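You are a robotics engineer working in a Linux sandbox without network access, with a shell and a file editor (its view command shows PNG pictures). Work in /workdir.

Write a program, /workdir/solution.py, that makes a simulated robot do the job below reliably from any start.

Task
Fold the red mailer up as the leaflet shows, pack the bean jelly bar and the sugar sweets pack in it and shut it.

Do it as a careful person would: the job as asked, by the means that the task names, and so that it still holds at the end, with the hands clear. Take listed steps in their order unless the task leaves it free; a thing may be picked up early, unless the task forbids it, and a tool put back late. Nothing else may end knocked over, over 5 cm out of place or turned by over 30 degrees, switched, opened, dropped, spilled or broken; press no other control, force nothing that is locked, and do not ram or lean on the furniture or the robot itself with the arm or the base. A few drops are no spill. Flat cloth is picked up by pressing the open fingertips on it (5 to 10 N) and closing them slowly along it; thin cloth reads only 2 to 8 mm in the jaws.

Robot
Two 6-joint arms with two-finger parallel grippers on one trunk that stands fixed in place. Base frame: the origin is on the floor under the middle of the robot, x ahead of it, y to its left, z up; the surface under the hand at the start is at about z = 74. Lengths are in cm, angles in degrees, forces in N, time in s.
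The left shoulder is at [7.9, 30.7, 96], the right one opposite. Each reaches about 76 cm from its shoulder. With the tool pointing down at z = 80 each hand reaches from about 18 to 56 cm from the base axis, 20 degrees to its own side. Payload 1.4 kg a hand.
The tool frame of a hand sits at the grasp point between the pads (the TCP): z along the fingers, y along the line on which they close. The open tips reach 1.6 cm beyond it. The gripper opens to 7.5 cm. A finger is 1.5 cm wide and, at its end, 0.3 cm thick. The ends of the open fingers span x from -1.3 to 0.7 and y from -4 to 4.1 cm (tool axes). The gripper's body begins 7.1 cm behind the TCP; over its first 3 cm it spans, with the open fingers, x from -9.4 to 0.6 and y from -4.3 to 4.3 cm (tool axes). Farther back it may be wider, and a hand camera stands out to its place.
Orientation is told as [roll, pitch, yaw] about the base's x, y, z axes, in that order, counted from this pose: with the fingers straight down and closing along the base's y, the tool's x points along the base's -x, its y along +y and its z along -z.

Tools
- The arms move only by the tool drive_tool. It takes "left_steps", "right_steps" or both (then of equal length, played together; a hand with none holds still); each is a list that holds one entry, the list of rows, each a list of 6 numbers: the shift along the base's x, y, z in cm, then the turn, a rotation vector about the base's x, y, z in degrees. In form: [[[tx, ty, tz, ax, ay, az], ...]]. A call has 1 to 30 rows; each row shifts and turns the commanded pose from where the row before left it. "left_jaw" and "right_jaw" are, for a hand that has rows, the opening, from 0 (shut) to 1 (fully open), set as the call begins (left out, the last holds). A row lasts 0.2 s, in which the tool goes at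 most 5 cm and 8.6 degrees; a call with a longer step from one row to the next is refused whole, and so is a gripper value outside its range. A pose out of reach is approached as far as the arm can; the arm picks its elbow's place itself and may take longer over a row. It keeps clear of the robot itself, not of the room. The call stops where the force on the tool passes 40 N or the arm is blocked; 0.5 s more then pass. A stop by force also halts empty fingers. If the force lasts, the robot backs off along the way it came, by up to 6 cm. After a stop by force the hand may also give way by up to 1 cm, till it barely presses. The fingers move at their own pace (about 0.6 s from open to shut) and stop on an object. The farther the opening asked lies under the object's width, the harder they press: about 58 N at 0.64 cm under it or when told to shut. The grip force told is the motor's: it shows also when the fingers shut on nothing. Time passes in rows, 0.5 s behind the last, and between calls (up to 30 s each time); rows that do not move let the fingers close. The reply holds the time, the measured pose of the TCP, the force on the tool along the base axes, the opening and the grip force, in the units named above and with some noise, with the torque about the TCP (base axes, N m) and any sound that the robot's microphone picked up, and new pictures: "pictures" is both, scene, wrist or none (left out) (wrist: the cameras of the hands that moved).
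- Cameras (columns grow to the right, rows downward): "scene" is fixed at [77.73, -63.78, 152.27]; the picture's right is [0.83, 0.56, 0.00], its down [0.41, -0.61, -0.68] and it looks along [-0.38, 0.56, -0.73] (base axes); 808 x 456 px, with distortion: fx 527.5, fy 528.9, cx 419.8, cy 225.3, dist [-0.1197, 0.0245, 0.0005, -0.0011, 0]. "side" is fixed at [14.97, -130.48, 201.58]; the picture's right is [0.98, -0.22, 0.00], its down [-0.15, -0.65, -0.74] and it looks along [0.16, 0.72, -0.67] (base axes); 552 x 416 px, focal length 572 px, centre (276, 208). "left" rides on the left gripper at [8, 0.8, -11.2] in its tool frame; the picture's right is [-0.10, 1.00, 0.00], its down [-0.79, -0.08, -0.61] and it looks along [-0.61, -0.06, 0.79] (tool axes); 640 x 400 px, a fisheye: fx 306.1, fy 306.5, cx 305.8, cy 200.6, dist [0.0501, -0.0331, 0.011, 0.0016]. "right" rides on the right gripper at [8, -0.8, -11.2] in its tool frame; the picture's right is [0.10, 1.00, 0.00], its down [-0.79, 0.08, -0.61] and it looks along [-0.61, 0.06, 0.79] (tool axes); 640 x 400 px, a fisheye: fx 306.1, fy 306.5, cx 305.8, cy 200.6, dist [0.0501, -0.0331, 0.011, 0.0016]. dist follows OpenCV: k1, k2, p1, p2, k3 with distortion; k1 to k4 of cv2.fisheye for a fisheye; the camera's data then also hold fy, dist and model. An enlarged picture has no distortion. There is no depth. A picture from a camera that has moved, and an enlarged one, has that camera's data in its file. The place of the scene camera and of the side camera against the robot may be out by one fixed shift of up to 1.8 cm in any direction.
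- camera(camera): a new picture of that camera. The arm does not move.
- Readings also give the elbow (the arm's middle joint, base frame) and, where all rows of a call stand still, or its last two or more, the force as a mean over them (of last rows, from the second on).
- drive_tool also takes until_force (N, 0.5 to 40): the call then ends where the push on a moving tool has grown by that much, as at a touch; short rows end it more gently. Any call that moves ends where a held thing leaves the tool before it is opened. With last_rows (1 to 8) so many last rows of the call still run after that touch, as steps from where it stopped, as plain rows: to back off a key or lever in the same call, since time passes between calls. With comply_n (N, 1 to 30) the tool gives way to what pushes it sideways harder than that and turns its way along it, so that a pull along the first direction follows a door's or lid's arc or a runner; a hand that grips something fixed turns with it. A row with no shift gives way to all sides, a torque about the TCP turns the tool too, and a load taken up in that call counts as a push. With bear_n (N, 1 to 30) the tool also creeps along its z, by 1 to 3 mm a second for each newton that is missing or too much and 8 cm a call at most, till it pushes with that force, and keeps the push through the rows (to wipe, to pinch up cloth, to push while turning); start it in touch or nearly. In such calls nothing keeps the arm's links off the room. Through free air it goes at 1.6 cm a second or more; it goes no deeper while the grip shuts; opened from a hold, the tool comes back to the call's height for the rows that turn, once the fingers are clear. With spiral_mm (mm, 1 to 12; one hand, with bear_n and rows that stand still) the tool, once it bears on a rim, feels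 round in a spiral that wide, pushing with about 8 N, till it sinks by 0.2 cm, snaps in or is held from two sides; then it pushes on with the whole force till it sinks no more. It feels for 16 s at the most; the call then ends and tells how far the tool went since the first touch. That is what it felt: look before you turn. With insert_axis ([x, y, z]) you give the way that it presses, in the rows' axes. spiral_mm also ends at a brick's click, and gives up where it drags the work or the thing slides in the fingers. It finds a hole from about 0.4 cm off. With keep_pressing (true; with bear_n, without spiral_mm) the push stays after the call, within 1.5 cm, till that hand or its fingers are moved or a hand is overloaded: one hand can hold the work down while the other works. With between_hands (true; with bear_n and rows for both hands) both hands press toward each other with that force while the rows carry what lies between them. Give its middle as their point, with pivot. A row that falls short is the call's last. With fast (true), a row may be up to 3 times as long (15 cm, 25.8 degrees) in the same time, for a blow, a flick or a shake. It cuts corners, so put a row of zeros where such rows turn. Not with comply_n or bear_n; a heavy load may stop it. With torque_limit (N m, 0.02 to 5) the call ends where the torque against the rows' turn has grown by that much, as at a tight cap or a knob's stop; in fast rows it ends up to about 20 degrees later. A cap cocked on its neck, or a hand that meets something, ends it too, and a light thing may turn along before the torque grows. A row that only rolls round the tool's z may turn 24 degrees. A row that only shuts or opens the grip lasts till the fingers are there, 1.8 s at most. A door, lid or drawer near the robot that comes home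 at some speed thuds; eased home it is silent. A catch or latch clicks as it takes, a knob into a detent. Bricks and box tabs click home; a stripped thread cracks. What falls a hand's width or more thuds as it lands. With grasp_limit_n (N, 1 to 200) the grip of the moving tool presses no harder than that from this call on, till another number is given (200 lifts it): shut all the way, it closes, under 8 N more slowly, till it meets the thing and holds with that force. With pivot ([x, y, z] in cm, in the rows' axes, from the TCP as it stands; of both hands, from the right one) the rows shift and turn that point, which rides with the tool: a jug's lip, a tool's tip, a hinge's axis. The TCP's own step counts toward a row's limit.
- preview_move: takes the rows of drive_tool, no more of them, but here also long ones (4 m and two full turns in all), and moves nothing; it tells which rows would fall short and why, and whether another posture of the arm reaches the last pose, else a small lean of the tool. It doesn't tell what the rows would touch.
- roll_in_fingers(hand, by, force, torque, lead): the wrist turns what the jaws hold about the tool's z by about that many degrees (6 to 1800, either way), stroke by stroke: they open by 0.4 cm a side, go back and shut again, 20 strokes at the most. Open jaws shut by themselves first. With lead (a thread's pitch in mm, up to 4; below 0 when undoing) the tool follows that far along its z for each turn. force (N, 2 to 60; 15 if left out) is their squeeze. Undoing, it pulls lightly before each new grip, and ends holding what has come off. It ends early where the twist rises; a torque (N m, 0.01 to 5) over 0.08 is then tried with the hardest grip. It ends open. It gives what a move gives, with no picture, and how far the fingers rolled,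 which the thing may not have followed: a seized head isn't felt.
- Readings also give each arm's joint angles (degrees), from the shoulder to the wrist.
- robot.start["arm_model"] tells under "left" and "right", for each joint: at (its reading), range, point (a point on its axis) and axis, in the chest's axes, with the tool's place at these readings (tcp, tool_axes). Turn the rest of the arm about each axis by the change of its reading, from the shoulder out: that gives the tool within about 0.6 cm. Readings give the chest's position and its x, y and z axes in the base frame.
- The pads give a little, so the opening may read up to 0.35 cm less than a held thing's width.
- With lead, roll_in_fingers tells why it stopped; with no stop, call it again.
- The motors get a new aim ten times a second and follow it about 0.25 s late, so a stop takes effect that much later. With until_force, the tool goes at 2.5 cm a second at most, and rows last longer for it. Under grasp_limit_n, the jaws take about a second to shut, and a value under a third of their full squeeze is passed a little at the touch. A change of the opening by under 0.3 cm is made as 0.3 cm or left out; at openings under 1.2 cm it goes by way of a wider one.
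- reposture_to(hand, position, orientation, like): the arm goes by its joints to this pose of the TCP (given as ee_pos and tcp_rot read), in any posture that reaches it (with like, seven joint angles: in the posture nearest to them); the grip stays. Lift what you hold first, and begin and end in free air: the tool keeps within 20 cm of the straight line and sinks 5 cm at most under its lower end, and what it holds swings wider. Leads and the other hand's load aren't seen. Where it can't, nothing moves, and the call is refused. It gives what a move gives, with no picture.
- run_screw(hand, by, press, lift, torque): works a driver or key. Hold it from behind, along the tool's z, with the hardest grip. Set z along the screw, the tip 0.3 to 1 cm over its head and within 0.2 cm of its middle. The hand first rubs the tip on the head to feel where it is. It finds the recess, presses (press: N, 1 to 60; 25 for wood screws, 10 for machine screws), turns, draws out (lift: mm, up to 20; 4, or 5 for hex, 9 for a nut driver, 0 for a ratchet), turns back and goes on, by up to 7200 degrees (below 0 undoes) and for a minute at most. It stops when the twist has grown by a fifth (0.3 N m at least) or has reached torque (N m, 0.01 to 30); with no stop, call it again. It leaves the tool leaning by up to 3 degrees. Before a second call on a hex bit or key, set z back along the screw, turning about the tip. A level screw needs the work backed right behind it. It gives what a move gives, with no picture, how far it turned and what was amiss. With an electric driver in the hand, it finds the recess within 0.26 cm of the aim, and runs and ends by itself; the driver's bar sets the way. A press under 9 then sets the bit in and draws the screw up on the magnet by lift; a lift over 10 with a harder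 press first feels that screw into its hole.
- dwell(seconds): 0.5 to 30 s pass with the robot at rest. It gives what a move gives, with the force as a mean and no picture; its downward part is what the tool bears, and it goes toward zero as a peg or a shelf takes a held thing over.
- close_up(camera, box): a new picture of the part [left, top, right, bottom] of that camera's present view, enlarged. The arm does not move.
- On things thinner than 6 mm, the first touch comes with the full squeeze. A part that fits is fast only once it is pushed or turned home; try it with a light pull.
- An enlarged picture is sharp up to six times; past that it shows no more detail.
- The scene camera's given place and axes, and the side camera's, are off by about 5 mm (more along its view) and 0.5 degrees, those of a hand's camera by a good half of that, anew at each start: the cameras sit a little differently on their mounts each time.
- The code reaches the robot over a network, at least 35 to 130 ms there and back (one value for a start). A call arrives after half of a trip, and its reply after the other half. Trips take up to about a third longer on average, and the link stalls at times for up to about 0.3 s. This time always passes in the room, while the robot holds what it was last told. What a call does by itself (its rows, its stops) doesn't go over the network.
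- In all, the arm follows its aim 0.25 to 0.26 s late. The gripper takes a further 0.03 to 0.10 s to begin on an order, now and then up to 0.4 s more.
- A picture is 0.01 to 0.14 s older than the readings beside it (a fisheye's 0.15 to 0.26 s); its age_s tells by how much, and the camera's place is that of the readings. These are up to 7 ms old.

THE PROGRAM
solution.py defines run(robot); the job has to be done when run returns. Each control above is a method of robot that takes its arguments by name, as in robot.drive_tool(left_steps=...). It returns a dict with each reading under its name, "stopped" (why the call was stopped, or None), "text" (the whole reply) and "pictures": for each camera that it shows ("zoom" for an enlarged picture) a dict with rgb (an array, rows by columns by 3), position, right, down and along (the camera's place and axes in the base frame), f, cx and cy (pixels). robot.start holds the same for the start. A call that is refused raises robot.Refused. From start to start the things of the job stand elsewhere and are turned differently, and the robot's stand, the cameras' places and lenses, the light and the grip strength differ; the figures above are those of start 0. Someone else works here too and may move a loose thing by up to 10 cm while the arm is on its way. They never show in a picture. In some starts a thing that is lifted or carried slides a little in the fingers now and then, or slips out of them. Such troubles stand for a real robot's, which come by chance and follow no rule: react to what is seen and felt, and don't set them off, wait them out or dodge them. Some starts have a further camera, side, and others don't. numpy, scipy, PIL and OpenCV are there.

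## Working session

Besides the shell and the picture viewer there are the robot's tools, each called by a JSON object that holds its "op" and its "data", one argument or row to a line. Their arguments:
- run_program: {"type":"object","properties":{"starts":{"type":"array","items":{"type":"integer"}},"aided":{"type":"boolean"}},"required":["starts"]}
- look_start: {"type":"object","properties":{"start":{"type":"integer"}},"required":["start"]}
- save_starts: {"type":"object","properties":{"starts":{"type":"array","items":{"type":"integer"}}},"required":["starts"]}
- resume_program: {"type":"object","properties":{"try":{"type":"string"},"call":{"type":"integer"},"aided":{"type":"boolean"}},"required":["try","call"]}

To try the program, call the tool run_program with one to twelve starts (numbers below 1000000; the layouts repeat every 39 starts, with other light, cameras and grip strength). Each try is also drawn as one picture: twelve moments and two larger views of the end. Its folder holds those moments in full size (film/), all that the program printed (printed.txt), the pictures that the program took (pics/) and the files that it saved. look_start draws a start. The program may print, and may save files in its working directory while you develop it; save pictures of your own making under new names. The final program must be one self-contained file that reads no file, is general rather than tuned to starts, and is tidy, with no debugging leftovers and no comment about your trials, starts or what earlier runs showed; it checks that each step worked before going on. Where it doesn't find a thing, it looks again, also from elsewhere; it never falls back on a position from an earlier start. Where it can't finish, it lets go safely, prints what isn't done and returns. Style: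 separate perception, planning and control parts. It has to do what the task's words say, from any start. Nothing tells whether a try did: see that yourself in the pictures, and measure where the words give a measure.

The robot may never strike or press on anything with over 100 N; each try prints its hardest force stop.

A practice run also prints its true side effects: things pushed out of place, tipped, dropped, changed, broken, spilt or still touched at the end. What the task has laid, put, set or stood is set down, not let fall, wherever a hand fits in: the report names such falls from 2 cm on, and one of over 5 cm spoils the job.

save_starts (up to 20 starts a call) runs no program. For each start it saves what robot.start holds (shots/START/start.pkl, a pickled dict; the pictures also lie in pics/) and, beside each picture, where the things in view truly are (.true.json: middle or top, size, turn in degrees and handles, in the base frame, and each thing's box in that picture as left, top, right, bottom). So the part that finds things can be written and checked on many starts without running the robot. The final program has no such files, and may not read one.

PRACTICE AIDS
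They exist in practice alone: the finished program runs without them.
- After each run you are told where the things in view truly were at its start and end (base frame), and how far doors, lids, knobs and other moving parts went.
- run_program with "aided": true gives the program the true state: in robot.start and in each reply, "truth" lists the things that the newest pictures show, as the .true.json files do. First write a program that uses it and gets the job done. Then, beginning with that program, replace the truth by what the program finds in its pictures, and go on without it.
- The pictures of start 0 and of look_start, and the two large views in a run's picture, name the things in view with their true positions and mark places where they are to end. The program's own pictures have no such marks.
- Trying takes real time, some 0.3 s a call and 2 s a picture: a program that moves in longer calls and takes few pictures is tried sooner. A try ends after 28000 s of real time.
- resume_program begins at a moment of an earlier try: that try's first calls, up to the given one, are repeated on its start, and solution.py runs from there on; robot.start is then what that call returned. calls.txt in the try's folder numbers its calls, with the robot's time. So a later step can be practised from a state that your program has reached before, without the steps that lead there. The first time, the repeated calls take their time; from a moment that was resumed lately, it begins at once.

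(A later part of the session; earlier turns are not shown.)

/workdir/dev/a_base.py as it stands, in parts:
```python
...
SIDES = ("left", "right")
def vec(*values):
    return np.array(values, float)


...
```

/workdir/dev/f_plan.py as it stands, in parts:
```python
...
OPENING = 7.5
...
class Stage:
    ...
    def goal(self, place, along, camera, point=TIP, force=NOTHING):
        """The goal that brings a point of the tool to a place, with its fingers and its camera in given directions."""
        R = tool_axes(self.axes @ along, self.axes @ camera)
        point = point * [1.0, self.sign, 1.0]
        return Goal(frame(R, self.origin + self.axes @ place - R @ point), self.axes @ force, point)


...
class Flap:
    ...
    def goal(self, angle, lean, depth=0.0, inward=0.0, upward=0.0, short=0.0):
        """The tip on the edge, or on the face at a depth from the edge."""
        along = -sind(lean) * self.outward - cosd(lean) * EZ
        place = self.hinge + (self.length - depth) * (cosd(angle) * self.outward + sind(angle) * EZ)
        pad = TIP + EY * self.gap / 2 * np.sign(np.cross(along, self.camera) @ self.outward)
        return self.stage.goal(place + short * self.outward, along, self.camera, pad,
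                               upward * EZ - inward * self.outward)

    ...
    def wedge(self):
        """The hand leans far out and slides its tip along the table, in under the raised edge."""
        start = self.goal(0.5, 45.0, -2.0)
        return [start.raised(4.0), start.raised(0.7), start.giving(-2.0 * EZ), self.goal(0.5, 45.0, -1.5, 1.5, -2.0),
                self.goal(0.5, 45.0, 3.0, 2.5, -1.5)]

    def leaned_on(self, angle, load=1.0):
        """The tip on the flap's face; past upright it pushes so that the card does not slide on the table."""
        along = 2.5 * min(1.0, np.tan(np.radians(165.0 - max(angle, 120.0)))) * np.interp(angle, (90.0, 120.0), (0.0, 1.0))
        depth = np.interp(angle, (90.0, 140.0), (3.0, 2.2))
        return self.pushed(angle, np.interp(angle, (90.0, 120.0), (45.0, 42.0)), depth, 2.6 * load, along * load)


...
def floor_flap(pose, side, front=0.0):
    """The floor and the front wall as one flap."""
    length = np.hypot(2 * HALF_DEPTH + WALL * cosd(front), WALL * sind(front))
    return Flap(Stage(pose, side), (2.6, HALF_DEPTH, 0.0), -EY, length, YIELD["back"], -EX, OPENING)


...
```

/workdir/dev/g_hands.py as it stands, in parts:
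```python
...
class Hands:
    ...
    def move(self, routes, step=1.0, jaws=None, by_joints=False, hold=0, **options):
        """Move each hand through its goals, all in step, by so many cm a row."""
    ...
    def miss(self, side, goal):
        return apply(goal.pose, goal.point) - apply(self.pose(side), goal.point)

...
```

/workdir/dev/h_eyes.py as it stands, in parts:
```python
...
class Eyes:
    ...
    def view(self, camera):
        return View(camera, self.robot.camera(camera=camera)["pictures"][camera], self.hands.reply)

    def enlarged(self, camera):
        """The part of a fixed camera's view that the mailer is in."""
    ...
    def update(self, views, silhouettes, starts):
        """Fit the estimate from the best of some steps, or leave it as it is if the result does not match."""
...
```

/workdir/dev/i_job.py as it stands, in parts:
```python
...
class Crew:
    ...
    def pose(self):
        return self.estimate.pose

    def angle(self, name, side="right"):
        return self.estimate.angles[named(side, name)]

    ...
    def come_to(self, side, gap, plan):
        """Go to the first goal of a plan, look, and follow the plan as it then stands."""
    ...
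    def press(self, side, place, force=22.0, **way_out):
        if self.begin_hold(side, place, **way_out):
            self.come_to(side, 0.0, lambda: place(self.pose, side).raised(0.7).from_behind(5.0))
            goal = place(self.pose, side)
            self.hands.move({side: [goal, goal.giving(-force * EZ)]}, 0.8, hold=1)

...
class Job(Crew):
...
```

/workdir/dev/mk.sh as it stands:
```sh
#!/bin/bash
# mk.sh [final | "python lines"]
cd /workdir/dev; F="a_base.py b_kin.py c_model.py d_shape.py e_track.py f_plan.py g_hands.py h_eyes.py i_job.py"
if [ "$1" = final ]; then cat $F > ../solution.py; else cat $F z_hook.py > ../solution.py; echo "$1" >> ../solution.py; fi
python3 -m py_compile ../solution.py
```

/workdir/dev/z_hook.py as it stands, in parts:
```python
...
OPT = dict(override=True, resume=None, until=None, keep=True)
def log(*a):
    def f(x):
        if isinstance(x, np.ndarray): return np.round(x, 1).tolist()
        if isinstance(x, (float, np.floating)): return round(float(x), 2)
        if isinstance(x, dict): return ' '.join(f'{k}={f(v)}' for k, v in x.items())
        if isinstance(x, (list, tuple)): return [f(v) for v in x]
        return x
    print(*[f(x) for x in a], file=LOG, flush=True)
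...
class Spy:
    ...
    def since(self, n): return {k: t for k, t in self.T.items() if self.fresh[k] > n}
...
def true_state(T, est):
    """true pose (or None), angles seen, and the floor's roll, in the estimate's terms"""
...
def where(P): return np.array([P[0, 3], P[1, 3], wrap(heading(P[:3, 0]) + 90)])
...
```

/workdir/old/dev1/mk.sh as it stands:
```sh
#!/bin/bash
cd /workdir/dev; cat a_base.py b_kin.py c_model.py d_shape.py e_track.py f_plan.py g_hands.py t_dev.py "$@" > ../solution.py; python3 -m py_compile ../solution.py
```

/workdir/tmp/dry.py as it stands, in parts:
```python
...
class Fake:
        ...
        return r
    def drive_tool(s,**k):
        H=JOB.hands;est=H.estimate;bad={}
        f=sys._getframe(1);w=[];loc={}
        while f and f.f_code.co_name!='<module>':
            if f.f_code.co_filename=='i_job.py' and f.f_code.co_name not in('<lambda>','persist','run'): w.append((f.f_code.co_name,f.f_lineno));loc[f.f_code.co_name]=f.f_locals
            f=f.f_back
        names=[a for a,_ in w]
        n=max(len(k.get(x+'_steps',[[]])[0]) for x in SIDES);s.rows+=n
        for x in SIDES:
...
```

{"op": "run_program", "data": {
  "starts": [0,11,5,12,28,35],
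  "aided": true
}}

```text
start 0: the program ran to its end; ended at 924 s after 299 calls; force stops 0; side effects: none; picture: runs/071_start0/film.png
truly, at the start (base frame, cm): red mailer middle [33.7, -12.4, 74.1], turned -80.0 degrees; bean jelly bar middle [48.9, 19.3, 74.9], turned 72.0 degrees; red mailer inside top [34.1, -12.3, 74.3], turned -80.0 degrees; sugar sweets pack middle [55.3, -33.0, 74.9], turned 94.0 degrees; red mailer right inner wall middle [37.3, -33.0, 74.1], turned to 0.0 degrees (shut 90.0, open 0.0); red mailer right front ear middle [26.5, -27.4, 74.1], turned to -0.0 degrees (shut 90.0, open 0.0); red mailer right wall top middle [36.7, -29.6, 74.1], turned to 0.0 degrees (shut 90.0, open 0.0); red mailer right outer wall middle [36.1, -26.2, 74.1], turned to 0.0 degrees (shut 90.0, open 0.0); red mailer left inner wall middle [30.0, 8.2, 74.1], turned to 0.0 degrees (shut 90.0, open 0.0); red mailer left wall top middle [30.6, 4.8, 74.1], turned to 0.0 degrees (shut 90.0, open 0.0); red mailer right back ear middle [45.5, -24.0, 74.1], turned to 0.0 degrees (shut 90.0, open 0.0); red mailer left outer wall middle [31.2, 1.4, 74.1], turned to 0.0 degrees (shut 90.0, open 0.0); red mailer left back ear middle [40.9, 2.5, 74.1], turned to 0.0 degrees (shut 90.0, open 0.0); red mailer front wall middle [24.0, -14.1, 74.1], turned to 0.0 degrees (shut 90.0, open 0.0)
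truly, at the end (base frame, cm): red mailer middle [37.2, -5.0, 74.7], turned -32.0 degrees; bean jelly bar middle [43.9, 38.4, 74.9], turned 0.0 degrees; red mailer inside top [37.4, -4.7, 74.8], turned -32.0 degrees; sugar sweets pack middle [43.0, -42.6, 74.9], turned 180.0 degrees; red mailer right front ear middle [43.9, -19.6, 77.4], turned to -0.1 degrees (shut 90.0, open 0.0); red mailer left lid wing middle [37.5, 18.0, 74.2], turned to 0.4 degrees (shut 90.0, open 0.0); red mailer front wall middle [32.5, -12.4, 77.5], turned to 42.5 degrees (shut 90.0, open 0.0); red mailer left back ear middle [31.0, 10.4, 74.2], turned to 0.1 degrees (shut 90.0, open 0.0); red mailer left front ear middle [21.1, -5.1, 77.4], turned to 0.0 degrees (shut 90.0, open 0.0); red mailer tuck flap middle [52.6, 19.2, 74.3], turned to 0.0 degrees (shut 90.0, open 0.0); red mailer left inner wall middle [19.5, 6.2, 74.7], turned to -0.9 degrees (shut 90.0, open 0.0); red mailer lid middle [47.6, 11.4, 74.2], turned to 0.4 degrees (shut 90.0, open 0.0); red mailer right outer wall middle [49.0, -12.5, 74.7], turned to 0.3 degrees (shut 90.0, open 0.0); red mailer left wall top middle [22.4, 4.4, 74.8], turned to -0.8 degrees (shut 90.0, open 0.0); red mailer right wall top middle [51.9, -14.4, 74.7], turned to 0.0 degrees (shut 90.0, open 0.0); red mailer left outer wall middle [25.3, 2.5, 74.7], turned to 0.7 degrees (shut 90.0, open 0.0)
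truly, parts that move: red mailer right inner wall turns from 90 (shut) to 0 (open) degrees: 0 at the start, 0 to 0 on the way, 0 at the end; red mailer right front ear turns from 90 (shut) to 0 (open) degrees: -0 at the start, -0.1 to 0.1 on the way, -0.1 at the end; red mailer right wall top turns from 90 (shut) to 0 (open) degrees: 0 at the start, 0 to 0.1 on the way, 0 at the end; red mailer right outer wall turns from 90 (shut) to 0 (open) degrees: 0 at the start, 0 to 0.3 on the way, 0.3 at the end; red mailer left inner wall turns from 90 (shut) to 0 (open) degrees: 0 at the start, -0.9 to 0 on the way, -0.9 at the end; red mailer left wall top turns from 90 (shut) to 0 (open) degrees: 0 at the start, -0.9 to 0 on the way, -0.8 at the end; red mailer right back ear turns from 90 (shut) to 0 (open) degrees: 0 at the start, 0 to 0.1 on the way, 0.1 at the end; red mailer left outer wall turns from 90 (shut) to 0 (open) degrees: 0 at the start, 0 to 0.7 on the way, 0.7 at the end
Stopped (bend the back crease). Not done: fold the front and back walls up, fold the ears in, fold the side walls, pack the sweets, bend the wings and the tuck flap, shut the lid.

start 11: the program ran to its end; ended at 404 s after 278 calls; force stops 5, the hardest at 55 N; side effects: none; picture: runs/071_start11/film.png
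truly, at the start (base frame, cm): red mailer middle [38.6, -7.7, 74.1], turned -93.0 degrees; bean jelly bar middle [48.5, 24.5, 74.9], turned -112.0 degrees; red mailer inside top [39.0, -7.7, 74.3], turned -93.0 degrees; sugar sweets pack middle [49.5, -49.6, 74.9], turned -12.0 degrees; red mailer right front ear middle [28.3, -20.7, 74.1], turned to -0.0 degrees (shut 90.0, open 0.0); red mailer left front ear middle [29.6, 6.2, 74.1], turned to -0.0 degrees (shut 90.0, open 0.0); red mailer right wall top middle [37.7, -25.2, 74.1], turned to 0.0 degrees (shut 90.0, open 0.0); red mailer left wall top middle [39.4, 9.7, 74.1], turned to 0.0 degrees (shut 90.0, open 0.0); red mailer left outer wall middle [39.3, 6.3, 74.1], turned to 0.0 degrees (shut 90.0, open 0.0); red mailer right outer wall middle [37.9, -21.7, 74.1], turned to 0.0 degrees (shut 90.0, open 0.0); red mailer right inner wall middle [37.6, -28.6, 74.1], turned to 0.0 degrees (shut 90.0, open 0.0); red mailer left inner wall middle [39.6, 13.2, 74.1], turned to 0.0 degrees (shut 90.0, open 0.0); red mailer front wall middle [28.8, -7.3, 74.1], turned to 0.0 degrees (shut 90.0, open 0.0); red mailer left back ear middle [48.9, 5.3, 74.1], turned to 0.0 degrees (shut 90.0, open 0.0); red mailer right back ear middle [47.6, -21.7, 74.1], turned to 0.0 degrees (shut 90.0, open 0.0); red mailer back wall middle [48.4, -8.2, 74.1], turned to -0.0 degrees (shut 90.0, open 0.0)
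truly, at the end (base frame, cm): red mailer middle [36.1, -7.8, 74.3], turned -38.0 degrees; bean jelly bar middle [43.8, 38.4, 74.9], turned 0.0 degrees; red mailer inside top [36.4, -7.5, 74.4], turned -38.0 degrees; sugar sweets pack middle [49.5, -49.6, 74.9], turned -12.0 degrees; red mailer right front ear middle [40.8, -23.7, 75.2], turned to 0.0 degrees (shut 90.0, open 0.0); red mailer front wall middle [30.2, -15.4, 75.2], turned to 13.4 degrees (shut 90.0, open 0.0); red mailer left lid wing middle [38.7, 15.0, 75.3], turned to 0.3 degrees (shut 90.0, open 0.0); red mailer left back ear middle [31.5, 8.1, 74.4], turned to 0.3 degrees (shut 90.0, open 0.0); red mailer right outer wall middle [47.2, -16.4, 74.3], turned to 0.3 degrees (shut 90.0, open 0.0); red mailer right wall top middle [49.9, -18.6, 74.3], turned to -0.0 degrees (shut 90.0, open 0.0); red mailer right inner wall middle [52.6, -20.7, 74.3], turned to 0.0 degrees (shut 90.0, open 0.0); red mailer left front ear middle [19.6, -7.0, 75.2], turned to -0.1 degrees (shut 90.0, open 0.0); red mailer left inner wall middle [19.7, 5.1, 74.3], turned to -0.7 degrees (shut 90.0, open 0.0); red mailer tuck flap middle [53.8, 14.7, 76.1], turned to 0.1 degrees (shut 90.0, open 0.0); red mailer left wall top middle [22.4, 3.0, 74.3], turned to -0.6 degrees (shut 90.0, open 0.0); red mailer lid middle [48.1, 7.5, 75.3], turned to 0.1 degrees (shut 90.0, open 0.0)
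truly, parts that move: red mailer right front ear turns from 90 (shut) to 0 (open) degrees: -0 at the start, -0 to -0 on the way, 0 at the end; red mailer left front ear turns from 90 (shut) to 0 (open) degrees: -0 at the start, -0.1 to -0 on the way, -0.1 at the end; red mailer right wall top turns from 90 (shut) to 0 (open) degrees: 0 at the start, 0 to 0 on the way, -0 at the end; red mailer left wall top turns from 90 (shut) to 0 (open) degrees: 0 at the start, -2 to 0.1 on the way, -0.6 at the end; red mailer left outer wall turns from 90 (shut) to 0 (open) degrees: 0 at the start, -0.7 to 0.6 on the way, 0.5 at the end; red mailer right outer wall turns from 90 (shut) to 0 (open) degrees: 0 at the start, 0 to 0.3 on the way, 0.3 at the end; red mailer right inner wall turns from 90 (shut) to 0 (open) degrees: 0 at the start, 0 to 0 on the way, 0 at the end; red mailer left inner wall turns from 90 (shut) to 0 (open) degrees: 0 at the start, -1.2 to 0 on the way, -0.7 at the end
Stopped (bend the back crease). Not done: fold the front and back walls up, fold the ears in, fold the side walls, pack the sweets, bend the wings and the tuck flap, shut the lid.

start 5: the program ran to its end; ended at 948 s after 531 calls; force stops 4, the hardest at 49 N; side effects: none; picture: runs/071_start5/film.png
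truly, at the start (base frame, cm): red mailer middle [48.2, -7.3, 74.1], turned 73.0 degrees; bean jelly bar middle [62.0, 37.3, 74.9], turned 104.0 degrees; red mailer inside top [47.8, -7.2, 74.3], turned 73.0 degrees; sugar sweets pack middle [58.8, -39.5, 74.9], turned -85.0 degrees; red mailer left inner wall middle [41.9, -27.3, 74.1], turned to 0.0 degrees (shut 90.0, open 0.0); red mailer left wall top middle [43.0, -24.0, 74.1], turned to 0.0 degrees (shut 90.0, open 0.0); red mailer left outer wall middle [44.0, -20.7, 74.1], turned to 0.0 degrees (shut 90.0, open 0.0); red mailer left back ear middle [34.9, -17.3, 74.1], turned to 0.0 degrees (shut 90.0, open 0.0); red mailer left front ear middle [53.4, -23.1, 74.1], turned to -0.0 degrees (shut 90.0, open 0.0)
truly, at the end (base frame, cm): red mailer middle [39.8, 0.7, 74.2], turned -90.0 degrees; bean jelly bar middle [44.0, 38.7, 74.9], turned 1.0 degrees; red mailer inside top [40.2, 0.7, 74.3], turned -90.0 degrees; sugar sweets pack middle [42.9, -38.4, 74.9], turned 0.0 degrees; red mailer right inner wall middle [39.7, -18.7, 79.4], turned to 1.1 degrees (shut 90.0, open 0.0); red mailer left inner wall middle [39.9, 21.6, 74.2], turned to -0.2 degrees (shut 90.0, open 0.0); red mailer right wall top middle [39.7, -15.9, 77.4], turned to 5.2 degrees (shut 90.0, open 0.0); red mailer left front ear middle [35.5, 12.4, 77.6], turned to 66.4 degrees (shut 90.0, open 0.0); red mailer left wall top middle [39.9, 18.2, 74.2], turned to 0.3 degrees (shut 90.0, open 0.0); red mailer left lid wing middle [48.9, 12.7, 86.9], turned to 1.4 degrees (shut 90.0, open 0.0); red mailer right front ear middle [35.5, -10.3, 77.6], turned to 79.2 degrees (shut 90.0, open 0.0); red mailer right lid wing middle [48.7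, -11.4, 86.9], turned to 1.3 degrees (shut 90.0, open 0.0); red mailer right outer wall middle [39.7, -12.9, 75.7], turned to 29.1 degrees (shut 90.0, open 0.0); red mailer left outer wall middle [39.9, 14.7, 74.2], turned to -0.0 degrees (shut 90.0, open 0.0); red mailer left back ear middle [44.3, 11.9, 77.7], turned to 75.7 degrees (shut 90.0, open 0.0); red mailer right back ear middle [44.1, -10.7, 77.7], turned to 73.6 degrees (shut 90.0, open 0.0)
truly, parts that move: red mailer left inner wall turns from 90 (shut) to 0 (open) degrees: 0 at the start, -1.3 to 0 on the way, -0.2 at the end; red mailer left wall top turns from 90 (shut) to 0 (open) degrees: 0 at the start, -11.5 to 0.4 on the way, 0.3 at the end; red mailer left outer wall turns from 90 (shut) to 0 (open) degrees: 0 at the start, -0.7 to 0.5 on the way, -0 at the end; red mailer left back ear turns from 90 (shut) to 0 (open) degrees: 0 at the start, 0 to 144.5 on the way, 75.7 at the end; red mailer left front ear turns from 90 (shut) to 0 (open) degrees: -0 at the start, -11.5 to 156.6 on the way, 66.4 at the end; red mailer right lid wing turns from 90 (shut) to 0 (open) degrees: 0 at the start, 0 to 5 on the way, 1.3 at the end; red mailer right back ear turns from 90 (shut) to 0 (open) degrees: 0 at the start, -5.6 to 141 on the way, 73.6 at the end; red mailer right inner wall turns from 90 (shut) to 0 (open) degrees: 0 at the start, 0 to 14.1 on the way, 1.1 at the end
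Stopped (lock the right side). Not done: fold the side walls, pack the sweets, bend the wings and the tuck flap, shut the lid.

start 12: the program ran to its end; ended at 950 s after 305 calls; force stops 0; side effects: none; picture: runs/071_start12/film.png
truly, at the start (base frame, cm): red mailer middle [43.7, -1.0, 74.1], turned -86.0 degrees; bean jelly bar middle [51.2, 23.9, 74.9], turned 130.0 degrees; red mailer inside top [44.1, -1.0, 74.3], turned -86.0 degrees; sugar sweets pack middle [42.2, -33.6, 74.9], turned 109.0 degrees; red mailer right front ear middle [34.9, -15.1, 74.1], turned to -0.0 degrees (shut 90.0, open 0.0); red mailer left front ear middle [33.3, 11.9, 74.1], turned to -0.0 degrees (shut 90.0, open 0.0); red mailer left wall top middle [42.7, 16.5, 74.1], turned to 0.0 degrees (shut 90.0, open 0.0); red mailer left inner wall middle [42.5, 19.9, 74.1], turned to 0.0 degrees (shut 90.0, open 0.0); red mailer left outer wall middle [42.9, 13.0, 74.1], turned to 0.0 degrees (shut 90.0, open 0.0); red mailer front wall middle [34.0, -1.6, 74.1], turned to 0.0 degrees (shut 90.0, open 0.0); red mailer right outer wall middle [44.6, -15.0, 74.1], turned to 0.0 degrees (shut 90.0, open 0.0); red mailer right wall top middle [44.8, -18.5, 74.1], turned to 0.0 degrees (shut 90.0, open 0.0); red mailer right inner wall middle [45.0, -21.9, 74.1], turned to 0.0 degrees (shut 90.0, open 0.0); red mailer left back ear middle [52.6, 13.1, 74.1], turned to 0.0 degrees (shut 90.0, open 0.0); red mailer right back ear middle [54.2, -13.9, 74.1], turned to 0.0 degrees (shut 90.0, open 0.0); red mailer back wall middle [53.5, -0.4, 74.1], turned to -0.0 degrees (shut 90.0, open 0.0)
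truly, at the end (base frame, cm): red mailer middle [38.0, -4.5, 74.7], turned -32.0 degrees; bean jelly bar middle [44.8, 38.6, 74.9], turned 180.0 degrees; red mailer inside top [38.3, -4.1, 74.8], turned -32.0 degrees; sugar sweets pack middle [44.2, -38.8, 74.9], turned 179.0 degrees; red mailer left lid wing middle [38.3, 18.5, 74.2], turned to 0.3 degrees (shut 90.0, open 0.0); red mailer right front ear middle [44.7, -19.1, 77.3], turned to -0.0 degrees (shut 90.0, open 0.0); red mailer front wall middle [33.3, -12.0, 77.4], turned to 39.0 degrees (shut 90.0, open 0.0); red mailer left back ear middle [31.8, 10.9, 74.2], turned to 0.1 degrees (shut 90.0, open 0.0); red mailer tuck flap middle [53.4, 19.8, 74.3], turned to 0.0 degrees (shut 90.0, open 0.0); red mailer left front ear middle [21.9, -4.7, 77.3], turned to 0.0 degrees (shut 90.0, open 0.0); red mailer lid middle [48.4, 11.9, 74.2], turned to 0.4 degrees (shut 90.0, open 0.0); red mailer left inner wall middle [20.4, 6.7, 74.7], turned to -0.9 degrees (shut 90.0, open 0.0); red mailer right outer wall middle [49.9, -12.0, 74.7], turned to 0.4 degrees (shut 90.0, open 0.0); red mailer left wall top middle [23.3, 4.9, 74.7], turned to -0.8 degrees (shut 90.0, open 0.0); red mailer right wall top middle [52.8, -13.8, 74.7], turned to -0.1 degrees (shut 90.0, open 0.0); red mailer left outer wall middle [26.2, 3.0, 74.7], turned to 0.6 degrees (shut 90.0, open 0.0)
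truly, parts that move: red mailer right front ear turns from 90 (shut) to 0 (open) degrees: -0 at the start, -0 to -0 on the way, -0 at the end; red mailer left front ear turns from 90 (shut) to 0 (open) degrees: -0 at the start, -0 to -0 on the way, 0 at the end; red mailer left wall top turns from 90 (shut) to 0 (open) degrees: 0 at the start, -0.8 to 0 on the way, -0.8 at the end; red mailer left inner wall turns from 90 (shut) to 0 (open) degrees: 0 at the start, -0.9 to 0 on the way, -0.9 at the end; red mailer left outer wall turns from 90 (shut) to 0 (open) degrees: 0 at the start, 0 to 0.7 on the way, 0.6 at the end; red mailer front wall turns from 90 (shut) to 0 (open) degrees: 0 at the start, 0 to 39 on the way, 39 at the end; red mailer right outer wall turns from 90 (shut) to 0 (open) degrees: 0 at the start, 0 to 0.4 on the way, 0.4 at the end; red mailer right wall top turns from 90 (shut) to 0 (open) degrees: 0 at the start, -0.1 to 0.2 on the way, -0.1 at the end
Stopped (bend the back crease). Not done: fold the front and back walls up, fold the ears in, fold the side walls, pack the sweets, bend the wings and the tuck flap, shut the lid.

start 28: the program ran to its end; ended at 520 s after 305 calls; force stops 4, the hardest at 43 N; side effects: none; picture: runs/071_start28/film.png
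truly, at the start (base frame, cm): red mailer middle [34.8, 5.5, 74.1], turned -134.0 degrees; bean jelly bar middle [45.0, 32.3, 74.9], turned 157.0 degrees; red mailer inside top [35.1, 5.2, 74.3], turned -134.0 degrees; sugar sweets pack middle [54.5, -30.6, 74.9], turned 11.0 degrees; red mailer right back ear middle [32.4, -10.9, 74.1], turned to 0.0 degrees (shut 90.0, open 0.0); red mailer right outer wall middle [25.1, -4.6, 74.1], turned to 0.0 degrees (shut 90.0, open 0.0); red mailer right wall top middle [22.7, -7.1, 74.1], turned to 0.0 degrees (shut 90.0, open 0.0); red mailer right inner wall middle [20.3, -9.6, 74.1], turned to 0.0 degrees (shut 90.0, open 0.0); red mailer right lid wing middle [40.6, -16.8, 74.1], turned to 0.0 degrees (shut 90.0, open 0.0); red mailer back wall middle [41.9, -1.3, 74.1], turned to -0.0 degrees (shut 90.0, open 0.0); red mailer lid middle [48.8, -8.0, 74.1], turned to 0.0 degrees (shut 90.0, open 0.0); red mailer right front ear middle [18.5, 2.5, 74.1], turned to -0.0 degrees (shut 90.0, open 0.0); red mailer front wall middle [27.8, 12.3, 74.1], turned to 0.0 degrees (shut 90.0, open 0.0); red mailer left front ear middle [37.2, 21.9, 74.1], turned to -0.0 degrees (shut 90.0, open 0.0); red mailer left outer wall middle [44.5, 15.6, 74.1], turned to 0.0 degrees (shut 90.0, open 0.0); red mailer tuck flap middle [55.5, -14.4, 74.1], turned to -0.0 degrees (shut 90.0, open 0.0)
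truly, at the end (base frame, cm): red mailer middle [37.9, -5.7, 74.8], turned -36.0 degrees; bean jelly bar middle [44.4, 38.5, 74.9], turned -179.0 degrees; red mailer inside top [38.1, -5.4, 74.9], turned -36.0 degrees; sugar sweets pack middle [44.0, -39.1, 74.9], turned 0.0 degrees; red mailer right front ear middle [43.6, -20.8, 77.4], turned to -0.1 degrees (shut 90.0, open 0.0); red mailer front wall middle [32.7, -13.0, 77.5], turned to 36.6 degrees (shut 90.0, open 0.0); red mailer left lid wing middle [39.6, 17.2, 74.2], turned to 0.4 degrees (shut 90.0, open 0.0); red mailer left back ear middle [32.6, 10.0, 74.2], turned to 0.3 degrees (shut 90.0, open 0.0); red mailer left front ear middle [21.8, -5.0, 77.4], turned to -0.1 degrees (shut 90.0, open 0.0); red mailer left inner wall middle [20.9, 6.5, 74.8], turned to -0.8 degrees (shut 90.0, open 0.0); red mailer right outer wall middle [49.3, -13.9, 74.8], turned to 0.4 degrees (shut 90.0, open 0.0); red mailer right wall top middle [52.1, -16.0, 74.8], turned to 0.1 degrees (shut 90.0, open 0.0); red mailer left wall top middle [23.7, 4.5, 74.8], turned to -0.8 degrees (shut 90.0, open 0.0); red mailer tuck flap middle [54.7, 17.5, 74.2], turned to 0.0 degrees (shut 90.0, open 0.0); red mailer right inner wall middle [54.9, -18.0, 74.9], turned to -0.0 degrees (shut 90.0, open 0.0); red mailer left outer wall middle [26.6, 2.5, 74.8], turned to 0.6 degrees (shut 90.0, open 0.0)
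truly, parts that move: red mailer right back ear turns from 90 (shut) to 0 (open) degrees: 0 at the start, 0 to 0.1 on the way, 0.1 at the end; red mailer right outer wall turns from 90 (shut) to 0 (open) degrees: 0 at the start, 0 to 0.4 on the way, 0.4 at the end; red mailer right wall top turns from 90 (shut) to 0 (open) degrees: 0 at the start, 0 to 0.1 on the way, 0.1 at the end; red mailer right inner wall turns from 90 (shut) to 0 (open) degrees: 0 at the start, 0 to 0 on the way, -0 at the end; red mailer right lid wing turns from 90 (shut) to 0 (open) degrees: 0 at the start, 0 to 0.1 on the way, 0.1 at the end; red mailer back wall turns from 90 (shut) to 0 (open) degrees: -0 at the start, -0 to 25.5 on the way, 5.4 at the end; red mailer lid turns from 90 (shut) to 0 (open) degrees: 0 at the start, 0 to 1 on the way, 0.1 at the end; red mailer right front ear turns from 90 (shut) to 0 (open) degrees: -0 at the start, -0.1 to -0 on the way, -0.1 at the end
Stopped (bend the back crease). Not done: fold the front and back walls up, fold the ears in, fold the side walls, pack the sweets, bend the wings and the tuck flap, shut the lid.

start 35: the program ran to its end; ended at 718 s after 290 calls; force stops 2, the hardest at 42 N; side effects: none; picture: runs/071_start35/film.png
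truly, at the start (base frame, cm): red mailer middle [35.9, -2.1, 74.1], turned -111.0 degrees; bean jelly bar middle [44.2, 27.8, 74.9], turned 115.0 degrees; red mailer inside top [36.2, -2.3, 74.3], turned -111.0 degrees; sugar sweets pack middle [55.1, -36.5, 74.9], turned -159.0 degrees; red mailer right back ear middle [40.2, -18.2, 74.1], turned to 0.0 degrees (shut 90.0, open 0.0); red mailer right outer wall middle [30.9, -15.2, 74.1], turned to 0.0 degrees (shut 90.0, open 0.0); red mailer right wall top middle [29.7, -18.5, 74.1], turned to 0.0 degrees (shut 90.0, open 0.0); red mailer right inner wall middle [28.5, -21.7, 74.1], turned to 0.0 degrees (shut 90.0, open 0.0); red mailer left front ear middle [31.6, 13.9, 74.1], turned to -0.0 degrees (shut 90.0, open 0.0); red mailer left outer wall middle [40.8, 11.0, 74.1], turned to 0.0 degrees (shut 90.0, open 0.0); red mailer right front ear middle [22.1, -11.3, 74.1], turned to -0.0 degrees (shut 90.0, open 0.0); red mailer front wall middle [26.7, 1.3, 74.1], turned to 0.0 degrees (shut 90.0, open 0.0); red mailer right lid wing middle [50.0, -20.3, 74.1], turned to 0.0 degrees (shut 90.0, open 0.0); red mailer left wall top middle [42.0, 14.2, 74.1], turned to 0.0 degrees (shut 90.0, open 0.0); red mailer back wall middle [45.0, -5.6, 74.1], turned to -0.0 degrees (shut 90.0, open 0.0); red mailer left inner wall middle [43.2, 17.4, 74.1], turned to 0.0 degrees (shut 90.0, open 0.0)
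truly, at the end (base frame, cm): red mailer middle [37.4, -6.2, 74.7], turned -35.0 degrees; bean jelly bar middle [44.0, 38.6, 74.9], turned -180.0 degrees; red mailer inside top [37.6, -5.8, 74.8], turned -35.0 degrees; sugar sweets pack middle [55.1, -36.5, 74.9], turned -159.0 degrees; red mailer right front ear middle [43.3, -21.1, 77.3], turned to -0.1 degrees (shut 90.0, open 0.0); red mailer front wall middle [32.3, -13.4, 77.4], turned to 39.9 degrees (shut 90.0, open 0.0); red mailer left lid wing middle [38.8, 16.8, 74.2], turned to 0.4 degrees (shut 90.0, open 0.0); red mailer left back ear middle [31.9, 9.5, 74.2], turned to 0.4 degrees (shut 90.0, open 0.0); red mailer left front ear middle [21.3, -5.6, 77.3], turned to -0.1 degrees (shut 90.0, open 0.0); red mailer right outer wall middle [48.8, -14.2, 74.7], turned to 0.3 degrees (shut 90.0, open 0.0); red mailer right wall top middle [51.7, -16.2, 74.7], turned to 0.0 degrees (shut 90.0, open 0.0); red mailer left inner wall middle [20.3, 5.9, 74.7], turned to -0.9 degrees (shut 90.0, open 0.0); red mailer right inner wall middle [54.5, -18.2, 74.7], turned to -0.0 degrees (shut 90.0, open 0.0); red mailer tuck flap middle [53.9, 17.3, 74.2], turned to 0.0 degrees (shut 90.0, open 0.0); red mailer left wall top middle [23.1, 3.9, 74.7], turned to -0.9 degrees (shut 90.0, open 0.0); red mailer lid middle [48.6, 9.7, 74.2], turned to 0.4 degrees (shut 90.0, open 0.0)
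truly, parts that move: red mailer right back ear turns from 90 (shut) to 0 (open) degrees: 0 at the start, 0 to 0.1 on the way, 0.1 at the end; red mailer right outer wall turns from 90 (shut) to 0 (open) degrees: 0 at the start, 0 to 0.4 on the way, 0.3 at the end; red mailer right wall top turns from 90 (shut) to 0 (open) degrees: 0 at the start, 0 to 0.1 on the way, 0 at the end; red mailer right inner wall turns from 90 (shut) to 0 (open) degrees: 0 at the start, 0 to 0 on the way, -0 at the end; red mailer left front ear turns from 90 (shut) to 0 (open) degrees: -0 at the start, -0.1 to -0 on the way, -0.1 at the end; red mailer left outer wall turns from 90 (shut) to 0 (open) degrees: 0 at the start, -0.5 to 0.7 on the way, 0.7 at the end; red mailer right front ear turns from 90 (shut) to 0 (open) degrees: -0 at the start, -0.1 to -0 on the way, -0.1 at the end; red mailer front wall turns from 90 (shut) to 0 (open) degrees: 0 at the start, 0 to 39.9 on the way, 39.9 at the end
Stopped (bend the back crease). Not done: fold the front and back walls up, fold the ears in, fold the side walls, pack the sweets, bend the wings and the tuck flap, shut the lid.
```

```bash
cd /workdir/runs; for d in 071*; do echo $d $(tail -1 $d/log.txt); grep '^==' $d/log.txt | sed 's/== \[[0-9]*\] //; s/ the / /; s/ aside//' | tr '\n' ';' ; echo; done
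```

```text
071_start0 END 299 calls 924.0 s; real 715 cpu 33
set bean jelly bar #0;set sugar sweets pack #0;bend back crease #0;turn blank #0;turn blank #1;turn blank #2;turn blank #3;bend back crease #1;bend back crease #2;bend back crease #3;bend back crease #4;
071_start11 END 278 calls 403.9 s; real 487 cpu 33
set bean jelly bar #0;bend back crease #0;turn blank #0;turn blank #1;turn blank #2;bend back crease #1;bend back crease #2;bend back crease #3;bend back crease #4;
071_start12 END 305 calls 949.5 s; real 757 cpu 38
set bean jelly bar #0;set bean jelly bar #1;set sugar sweets pack #0;bend back crease #0;turn blank #0;turn blank #1;turn blank #2;bend back crease #1;bend back crease #2;bend back crease #3;bend back crease #4;
071_start28 END 305 calls 520.0 s; real 543 cpu 34
set bean jelly bar #0;set sugar sweets pack #0;bend back crease #0;turn blank #0;turn blank #1;turn blank #2;turn blank #3;bend back crease #1;bend back crease #2;bend back crease #3;bend back crease #4;
071_start35 END 290 calls 717.3 s; real 636 cpu 33
set bean jelly bar #0;bend back crease #0;turn blank #0;turn blank #1;turn blank #2;turn blank #3;bend back crease #1;bend back crease #2;bend back crease #3;bend back crease #4;
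071_start5 END 531 calls 947.6 s; real 1224 cpu 54
set bean jelly bar #0;set sugar sweets pack #0;bend back crease #0;turn blank #0;turn blank #1;turn blank #2;turn blank #3;bend back crease #1;bend front crease #0;fold left front ear in #0;fold left back ear in #0;fold right front ear in #0;fold right back ear in #0;raise right side #0;lock right side #0;lock right side #1;lock right side #2;
```

```bash
cd /workdir/runs; g(){ awk '/turn the blank/{n=NR} {a[NR]=$0} END{for(i=n+3;i<=NR&&i<=n+'$2';i++)print a[i]}' $1/log.txt | sed 's/<logged:[0-9]*//; s/off \[[^]]*\]//' | cut -c1-170; echo; }; g 071_start0 13; g 071_start11 13; g 071_start28 12;  g 071_start5 12
```

```text
[128] 184s tune_arms:1694<line_up:1810 [37.5, -4.8, 57.4]   m0.96/0.00 0s 
[139] 200s come_to:1605<press:1652 [37.5, -4.9, 57.3]   m0.93/0.02 1s 
[145] 211s come_to:1605<raise_floor:1825 [37.5, -4.8, 57.4]   m0.95/0.03 1s 
[153] 228s come_to:1605<raise_floor:1833 [37.6, -4.9, 57.6]  floor=3 m0.83/0.03 1s 
[173] 355s raise_floor:1847 [37.7, -4.8, 57.9]  floor=16(T2) front=0(T37) m0.59/0.05 1s BAD
== [173] bend the back crease #1
[177] 359s come_to:1605<press:1652 [37.5, -5.0, 57.8]  floor=2 front=39 m0.83/0.02 0s 
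[183] 369s come_to:1605<raise_floor:1833 [37.6, -4.8, 58.0]   m0.80/0.03 0s 
[204] 497s raise_floor:1847 [37.8, -4.9, 58.0]   m0.85/0.04 1s 
== [204] bend the back crease #2
[208] 501s come_to:1605<press:1652 [37.6, -5.0, 57.8]   m0.81/0.02 0s 

[106] 159s tune_arms:1694<line_up:1810 [36.4, -4.9, 55.3]   m0.88/0.00 0s 
[117] 176s come_to:1605<press:1652 [36.3, -4.9, 55.2]   m0.94/0.02 1s 
[124] 186s come_to:1605<raise_floor:1825 [36.4, -4.8, 55.3]   m0.97/0.02 1s 
[132] 204s come_to:1605<raise_floor:1833 [36.3, -5.0, 55.4]  floor=3 m0.83/0.02 0s 
  [136] ! stopped in row 8 (right hand): the force on the tool passed its limit at 54 N (the readings are from after the stop); the commanded pose is now the measured one
  [137] MISHAP stopped in row 8 (right hand): the force on the tool passed its limit at 54 N (the readings are from after the stop); the commanded pose is now the measure
[150] 228s _hpersist:2348<fold_walls:1884 [36.4, -4.9, 55.7]   m0.90/0.05 1s 
== [150] bend the back crease #1
[154] 232s come_to:1605<press:1652 [36.3, -4.9, 55.6]   m0.92/0.02 1s 
[162] 244s come_to:1605<raise_floor:1825 [36.5, -5.3, 55.1]   m0.80/0.02 0s 
[172] 264s come_to:1605<raise_floor:1833 [36.5, -5.5, 55.4]  front=15 m0.81/0.02 1s 

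[128] 178s tune_arms:1694<line_up:1810 [37.4, -4.6, 55.5]   m0.98/0.00 0s 
[139] 193s come_to:1605<press:1652 [37.3, -4.6, 55.5]   m0.92/0.06 1s 
[147] 205s come_to:1605<raise_floor:1825 [37.4, -4.5, 55.5]   m0.91/0.07 0s 
[157] 224s come_to:1605<raise_floor:1833 [37.5, -4.7, 55.6]  floor=3 m0.84/0.06 1s 
  [161] ! stopped in row 8 (right hand): the force on the tool passed its limit at 43 N (the readings are from after the stop); the commanded pose is now the measured one
  [162] MISHAP stopped in row 8 (right hand): the force on the tool passed its limit at 43 N (the readings are from after the stop); the commanded pose is now the measure
[175] 247s _hpersist:2348<fold_walls:1884 [37.5, -4.7, 55.7]   m0.91/0.05 1s 
== [175] bend the back crease #1
[179] 251s come_to:1605<press:1652 [37.4, -4.6, 55.7]   m0.86/0.06 1s 
[187] 262s come_to:1605<raise_floor:1825 [37.6, -4.8, 55.6]   m0.86/0.06 1s 

[144] 205s tune_arms:1694<line_up:1810 [37.0, -5.5, 58.1]   m0.84/0.00 0s 
[155] 221s come_to:1605<press:1652 [37.0, -5.5, 58.1]   m0.91/0.03 0s 
[163] 232s come_to:1605<raise_floor:1825 [37.1, -5.5, 58.2]   m0.92/0.04 0s 
[173] 251s come_to:1605<raise_floor:1833 [37.2, -5.6, 58.7]  floor=3 m0.91/0.04 0s 
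  [177] ! stopped in row 8 (right hand): the force on the tool passed its limit at 41 N (the readings are from after the stop); the commanded pose is now the measured one
  [178] MISHAP stopped in row 8 (right hand): the force on the tool passed its limit at 41 N (the readings are from after the stop); the commanded pose is now the measure
[191] 274s _hpersist:2348<fold_walls:1884 [37.3, -5.6, 58.8]   m0.87/0.06 1s 
== [191] bend the back crease #1
[195] 277s come_to:1605<press:1652 [37.2, -5.6, 58.8]   m0.87/0.03 1s 
[203] 288s come_to:1605<raise_floor:1825 [37.4, -5.9, 58.4]   m0.92/0.05 0s 
```

```bash
cd /workdir/runs; f(){ sed -n "$2" $1/where.txt | grep -v -e camera -e close_up | sed 's/drive_tool//; s/<logged.*_hpersist:[0-9]*//' | cut -c1-120; echo; }; f 071_start0 '154,162p'; f 071_start11 '133,136p'; grep -n 'raise_floor:18[3-4]' 071_start5/where.txt | grep drive | sed 's/drive_tool//; s/<logged.*_hpersist:[0-9]*//' | tail -12 | head -9| cut -c1-120; ls 071_start0/film | tr '\n' ' '; ls 071_start35/film | tr '\n' ' '; ls 071_start12/film | tr '\n' ' '; grep -h 'raise_floor:183[79]' 071_start{12,35}/where.txt | awk '{printf "%s ", $2}'
```

```text
154 230.2   come_to:1608<raise_floor:1833<logged:2347 r4 p[32.4, -17.8, 78.1] F[0, 0, 2] g7.42
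155 231.2   come_to:1609<raise_floor:1833<logged:2347 r2 p[32.4, -17.7, 78.0] F[1, 0, 1] g7.42
156 234.2   raise_floor:1837 r12 p[35.1, -13.8, 77.1] F[-4, -3, 4] g7.45
157 240.9   raise_floor:1839 r30 p[46.6, 2.6, 92.9] F[-4, -2, 0] g7.42
158 243.1   raise_floor:1839 r8 p[48.8, 6.3, 89.2] F[-2, -2, 0] g7.42
159 246.1   leave:1614<release:1625<raise_floor:1841 l12 p[40.2, 7.5, 76.0] F[-2, 1, 3] g0.0
160 247.7   leave:1619<release:1625<raise_floor:1841 l5 p[38.3, 14.9, 79.0] F[3, -1, -2] g0.0
161 250.1   travel:1594<park:1599<leave:1620 l9 p[29.6, 32.0, 97.1] F[1, -1, -1] g0.0
162 253.1   raise_floor:1842 r12 p[52.3, 11.8, 83.3] F[-2, -2, 1] g7.42

133 206.7   come_to:1608<raise_floor:1833<logged:2347 r4 p[30.8, -17.5, 78.2] F[0, 0, 2] g7.45
134 207.7   come_to:1609<raise_floor:1833<logged:2347 r2 p[30.8, -17.6, 78.2] F[0, 2, 0] g7.45
135 208.7   come_to:1609<raise_floor:1833<logged:2347 r2 p[30.8, -17.7, 78.2] F[0, 1, -2] g7.45
136 210.8   raise_floor:1837 r12 p[31.0, -17.7, 77.4] F[1, 0, 0] g7.45

212:212 307.7   come_to:1608<raise_floor:1833<logged:2347 r4 p[32.5, -18.5, 78.9] F[0, 0, 1] g7.42
213:213 308.7   come_to:1609<raise_floor:1833<logged:2347 r2 p[32.4, -18.5, 78.6] F[-1, 2, 2] g7.42
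214:214 309.6   come_to:1609<raise_floor:1833<logged:2347 r2 p[32.6, -18.6, 78.7] F[-1, 2, 0] g7.42
215:215 312.6   raise_floor:1837 r12 p[35.4, -14.3, 78.1] F[-4, -2, 2] g7.42
216:216 319.2   raise_floor:1839 r30 p[45.2, 1.9, 94.3] F[-1, -2, 0] g7.42
217:217 321.6   raise_floor:1839 r9 p[48.0, 6.8, 91.2] F[-4, -3, 1] g7.42
218:218 324.6   leave:1614<release:1625<raise_floor:1841 l12 p[39.9, 7.6, 75.4] F[0, 1, 3] g0.0
219:219 326.1   leave:1619<release:1625<raise_floor:1841 l5 p[37.6, 15.1, 77.8] F[3, -2, -4] g0.0
221:221 331.5   raise_floor:1842 r12 p[51.8, 12.9, 86.6] F[-6, -4, 3] g7.42
00_0s.png 01_20s.png 02_52s.png 03_78s.png 04_101s.png 05_147s.png 06_191s.png 07_314s.png 08_426s.png 09_570s.png 10_815s.png 11_924s.png 00_0s.png 01_21s.png 02_49s.png 03_79s.png 04_104s.png 05_133s.png 06_172s.png 07_216s.png 08_275s.png 09_446s.png 10_563s.png 11_718s.png 00_0s.png 01_21s.png 02_56s.png 03_83s.png 04_112s.png 05_145s.png 06_206s.png 07_260s.png 08_385s.png 09_508s.png 10_795s.png 11_950s.png 253.1 259.8 262.2 396.3 403.0 405.2 539.0 545.8 548.0 683.8 690.5 692.8 828.4 835.1 837.3 209.9 211.6 267.9 274.6 277.1 411.2 412.9 451.7 458.4 460.6 596.3 603.0 605.2 
```

```bash
cd /workdir; cat >> dev/z_hook.py <<'E'
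def peek(job, tag, side=None, goal=None, cams=('scene', 'side', 'right', 'left'), box=None):
    n0 = SPY.n
    for c in cams:
        if c in job.eyes.fixed: job.eyes.enlarged(c)
        elif c in SIDES: job.eyes.view(c)
    P, A, roll = true_state(SPY.since(n0), job.estimate); told = job.__dict__.setdefault('peeked', {})
    ch = {k: round(v) for k, v in A.items() if abs(v - told.get(k, 0)) > 1.5}; told.update({k: A[k] for k in ch}); M = job.pose[:3, :3]
    log(f'[{SPY.n}] {tag}', where(P) if P is not None else '-', ch, *(['miss', job.hands.miss(side, goal) @ M, 'F', vec(*SPY.last[side + '_ft_force']) @ M, 'plan', goal.force @ M] if side else []))
E
cat > tmp/x1.py <<'E'
OPT['resume']=('/workdir/runs/071_start0/S0173.pkl','bend the back')
def raise_floor(self,count):
    side,hands='right',self.hands
    self.press("left", hold_on_back_wall, shift=(5.0, 5.0, 2.6))
    self.come_to(side, OPENING, lambda: floor_flap(self.pose, side, self.angle("front")).wedge()[:2])
    flap = floor_flap(self.pose, side, self.angle("front") + 8.0)
    g=flap.goal(2.5,45.,3.);hands.move({side:g},.8,hold=1);peek(self,'in',side,g,('scene','side'))
    for a in (10,20,30,40,50,60,75):
        g=flap.leaned_on(a,min(1,a/20));hands.move({side:g},1.2,hold=1);peek(self,a,side,g,('scene','side'))
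    raise Enough
Job.raise_floor=raise_floor
E
dev/mk.sh "$(cat tmp/x1.py)"
```

```text
(no output)
```

{"op": "resume_program", "data": {
  "try": "071_start0",
  "call": 173,
  "aided": true
}}

```text
start 0: the program ran to its end; ended at 387 s after 37 calls; force stops 0; side effects: gift back is still touched; picture: runs/072_start0/film.png
truly, at the start (base frame, cm): red mailer middle [33.7, -12.4, 74.1], turned -80.0 degrees; bean jelly bar middle [48.9, 19.3, 74.9], turned 72.0 degrees; red mailer inside top [34.1, -12.3, 74.3], turned -80.0 degrees; sugar sweets pack middle [55.3, -33.0, 74.9], turned 94.0 degrees; red mailer right inner wall middle [37.3, -33.0, 74.1], turned to 0.0 degrees (shut 90.0, open 0.0); red mailer right front ear middle [26.5, -27.4, 74.1], turned to -0.0 degrees (shut 90.0, open 0.0); red mailer right wall top middle [36.7, -29.6, 74.1], turned to 0.0 degrees (shut 90.0, open 0.0); red mailer right outer wall middle [36.1, -26.2, 74.1], turned to 0.0 degrees (shut 90.0, open 0.0); red mailer left inner wall middle [30.0, 8.2, 74.1], turned to 0.0 degrees (shut 90.0, open 0.0); red mailer left wall top middle [30.6, 4.8, 74.1], turned to 0.0 degrees (shut 90.0, open 0.0); red mailer right back ear middle [45.5, -24.0, 74.1], turned to 0.0 degrees (shut 90.0, open 0.0); red mailer left outer wall middle [31.2, 1.4, 74.1], turned to 0.0 degrees (shut 90.0, open 0.0); red mailer left back ear middle [40.9, 2.5, 74.1], turned to 0.0 degrees (shut 90.0, open 0.0); red mailer front wall middle [24.0, -14.1, 74.1], turned to 0.0 degrees (shut 90.0, open 0.0)
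truly, at the end (base frame, cm): red mailer middle [37.2, -4.9, 74.7], turned -32.0 degrees; bean jelly bar middle [43.9, 38.4, 74.9], turned 0.0 degrees; red mailer inside top [37.4, -4.6, 74.8], turned -32.0 degrees; sugar sweets pack middle [43.0, -42.6, 74.9], turned 180.0 degrees; red mailer back wall middle [42.5, 3.3, 74.2], turned to 4.4 degrees (shut 90.0, open 0.0); red mailer lid middle [47.6, 11.5, 74.2], turned to 0.7 degrees (shut 90.0, open 0.0); red mailer left back ear middle [31.0, 10.4, 74.2], turned to 0.1 degrees (shut 90.0, open 0.0); red mailer left lid wing middle [37.5, 18.1, 74.2], turned to 0.4 degrees (shut 90.0, open 0.0); red mailer left outer wall middle [25.4, 2.6, 74.7], turned to 0.5 degrees (shut 90.0, open 0.0); red mailer tuck flap middle [52.6, 19.3, 74.3], turned to 0.0 degrees (shut 90.0, open 0.0); red mailer left wall top middle [22.5, 4.4, 74.7], turned to -0.6 degrees (shut 90.0, open 0.0); red mailer right lid wing middle [57.9, 5.1, 74.2], turned to 0.1 degrees (shut 90.0, open 0.0); red mailer right back ear middle [53.8, -4.0, 74.2], turned to 0.0 degrees (shut 90.0, open 0.0); red mailer left inner wall middle [19.6, 6.3, 74.7], turned to -0.7 degrees (shut 90.0, open 0.0); red mailer front wall middle [32.5, -12.4, 77.5], turned to 42.1 degrees (shut 90.0, open 0.0); red mailer right outer wall middle [49.0, -12.4, 74.7], turned to 0.2 degrees (shut 90.0, open 0.0)
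truly, parts that move: red mailer right inner wall turns from 90 (shut) to 0 (open) degrees: 0 at the start, 0 to 0 on the way, 0 at the end; red mailer right front ear turns from 90 (shut) to 0 (open) degrees: -0 at the start, -0.1 to 0.1 on the way, -0.1 at the end; red mailer right wall top turns from 90 (shut) to 0 (open) degrees: 0 at the start, 0 to 0.1 on the way, 0 at the end; red mailer right outer wall turns from 90 (shut) to 0 (open) degrees: 0 at the start, 0 to 0.2 on the way, 0.2 at the end; red mailer left inner wall turns from 90 (shut) to 0 (open) degrees: 0 at the start, -0.7 to 0 on the way, -0.7 at the end; red mailer left wall top turns from 90 (shut) to 0 (open) degrees: 0 at the start, -1.3 to 0 on the way, -0.6 at the end; red mailer right back ear turns from 90 (shut) to 0 (open) degrees: 0 at the start, 0 to 0 on the way, 0 at the end; red mailer left outer wall turns from 90 (shut) to 0 (open) degrees: 0 at the start, -2.4 to 0.5 on the way, 0.5 at the end
```

```bash
cd /workdir; d=$(ls -d runs/* | tail -1); cut -c1-200 $d/log.txt; ls $d/pics | grep png | tail -16 | tr '\n' ' '
```

```text
== [173] bend the back crease #0
[177] 358s come_to:1605<press:1652 [37.5, -5.0, 57.8] off [0.3, -0.1, 0.2] floor=2 front=39 m0.83/0.02 1s 
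[183] 368s come_to:1605<raise_floor:2378 [37.6, -4.8, 57.9] off [0.4, 0.1, 0.4]  m0.80/0.03 1s 
[189] in [37.2, -4.9, 57.5] front=37 floor=3 miss [0.2, -0.1, -0.1] F [-0.9, -1.4, 1.5] plan [0.0, 0.0, 0.0]
[192] 10 [37.2, -4.9, 57.6] floor=7 miss [0.1, -0.2, -0.2] F [0.1, -1.0, -2.6] plan [-0.0, 0.2, 1.3]
[195] 20 [37.2, -4.9, 57.6] floor=17 miss [0.1, -0.3, -0.4] F [-0.1, -0.9, -3.4] plan [-0.0, 0.9, 2.4]
[198] 30 [37.2, -4.9, 57.5] outerL=-2 front=39 back=-2 lid=2 floor=25 miss [0.1, -0.2, -0.4] F [1.0, -0.4, -5.1] plan [-0.0, 1.3, 2.3]
[201] 40 [37.2, -4.9, 57.6] front=54 miss [0.3, 0.9, 0.6] F [3.2, -1.1, -4.4] plan [0.0, 1.7, 2.0]
[204] 50 [37.2, -4.9, 57.5] outerL=0 front=82 back=0 miss [0.2, 0.6, 0.3] F [1.0, -2.8, -1.8] plan [-0.0, 2.0, 1.7]
[207] 60 [37.2, -4.9, 57.6] front=42 floor=4 miss [-0.2, -0.9, -0.7] F [-1.2, -1.2, 0.0] plan [0.0, 2.3, 1.3]
[210] 75 [37.2, -4.9, 57.6]  miss [-0.0, -1.3, -1.2] F [-2.5, -3.2, -0.3] plan [-0.0, 2.5, 0.7]
END 210 calls 386.3 s; real 49 cpu 3
222_zoom.png 223_zoom.png 225_zoom.png 226_zoom.png 228_zoom.png 229_zoom.png 231_zoom.png 232_zoom.png 234_zoom.png 235_zoom.png 237_zoom.png 238_zoom.png 241_zoom.png 242_zoom.png 244_zoom.png 245_zoom.png 
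```

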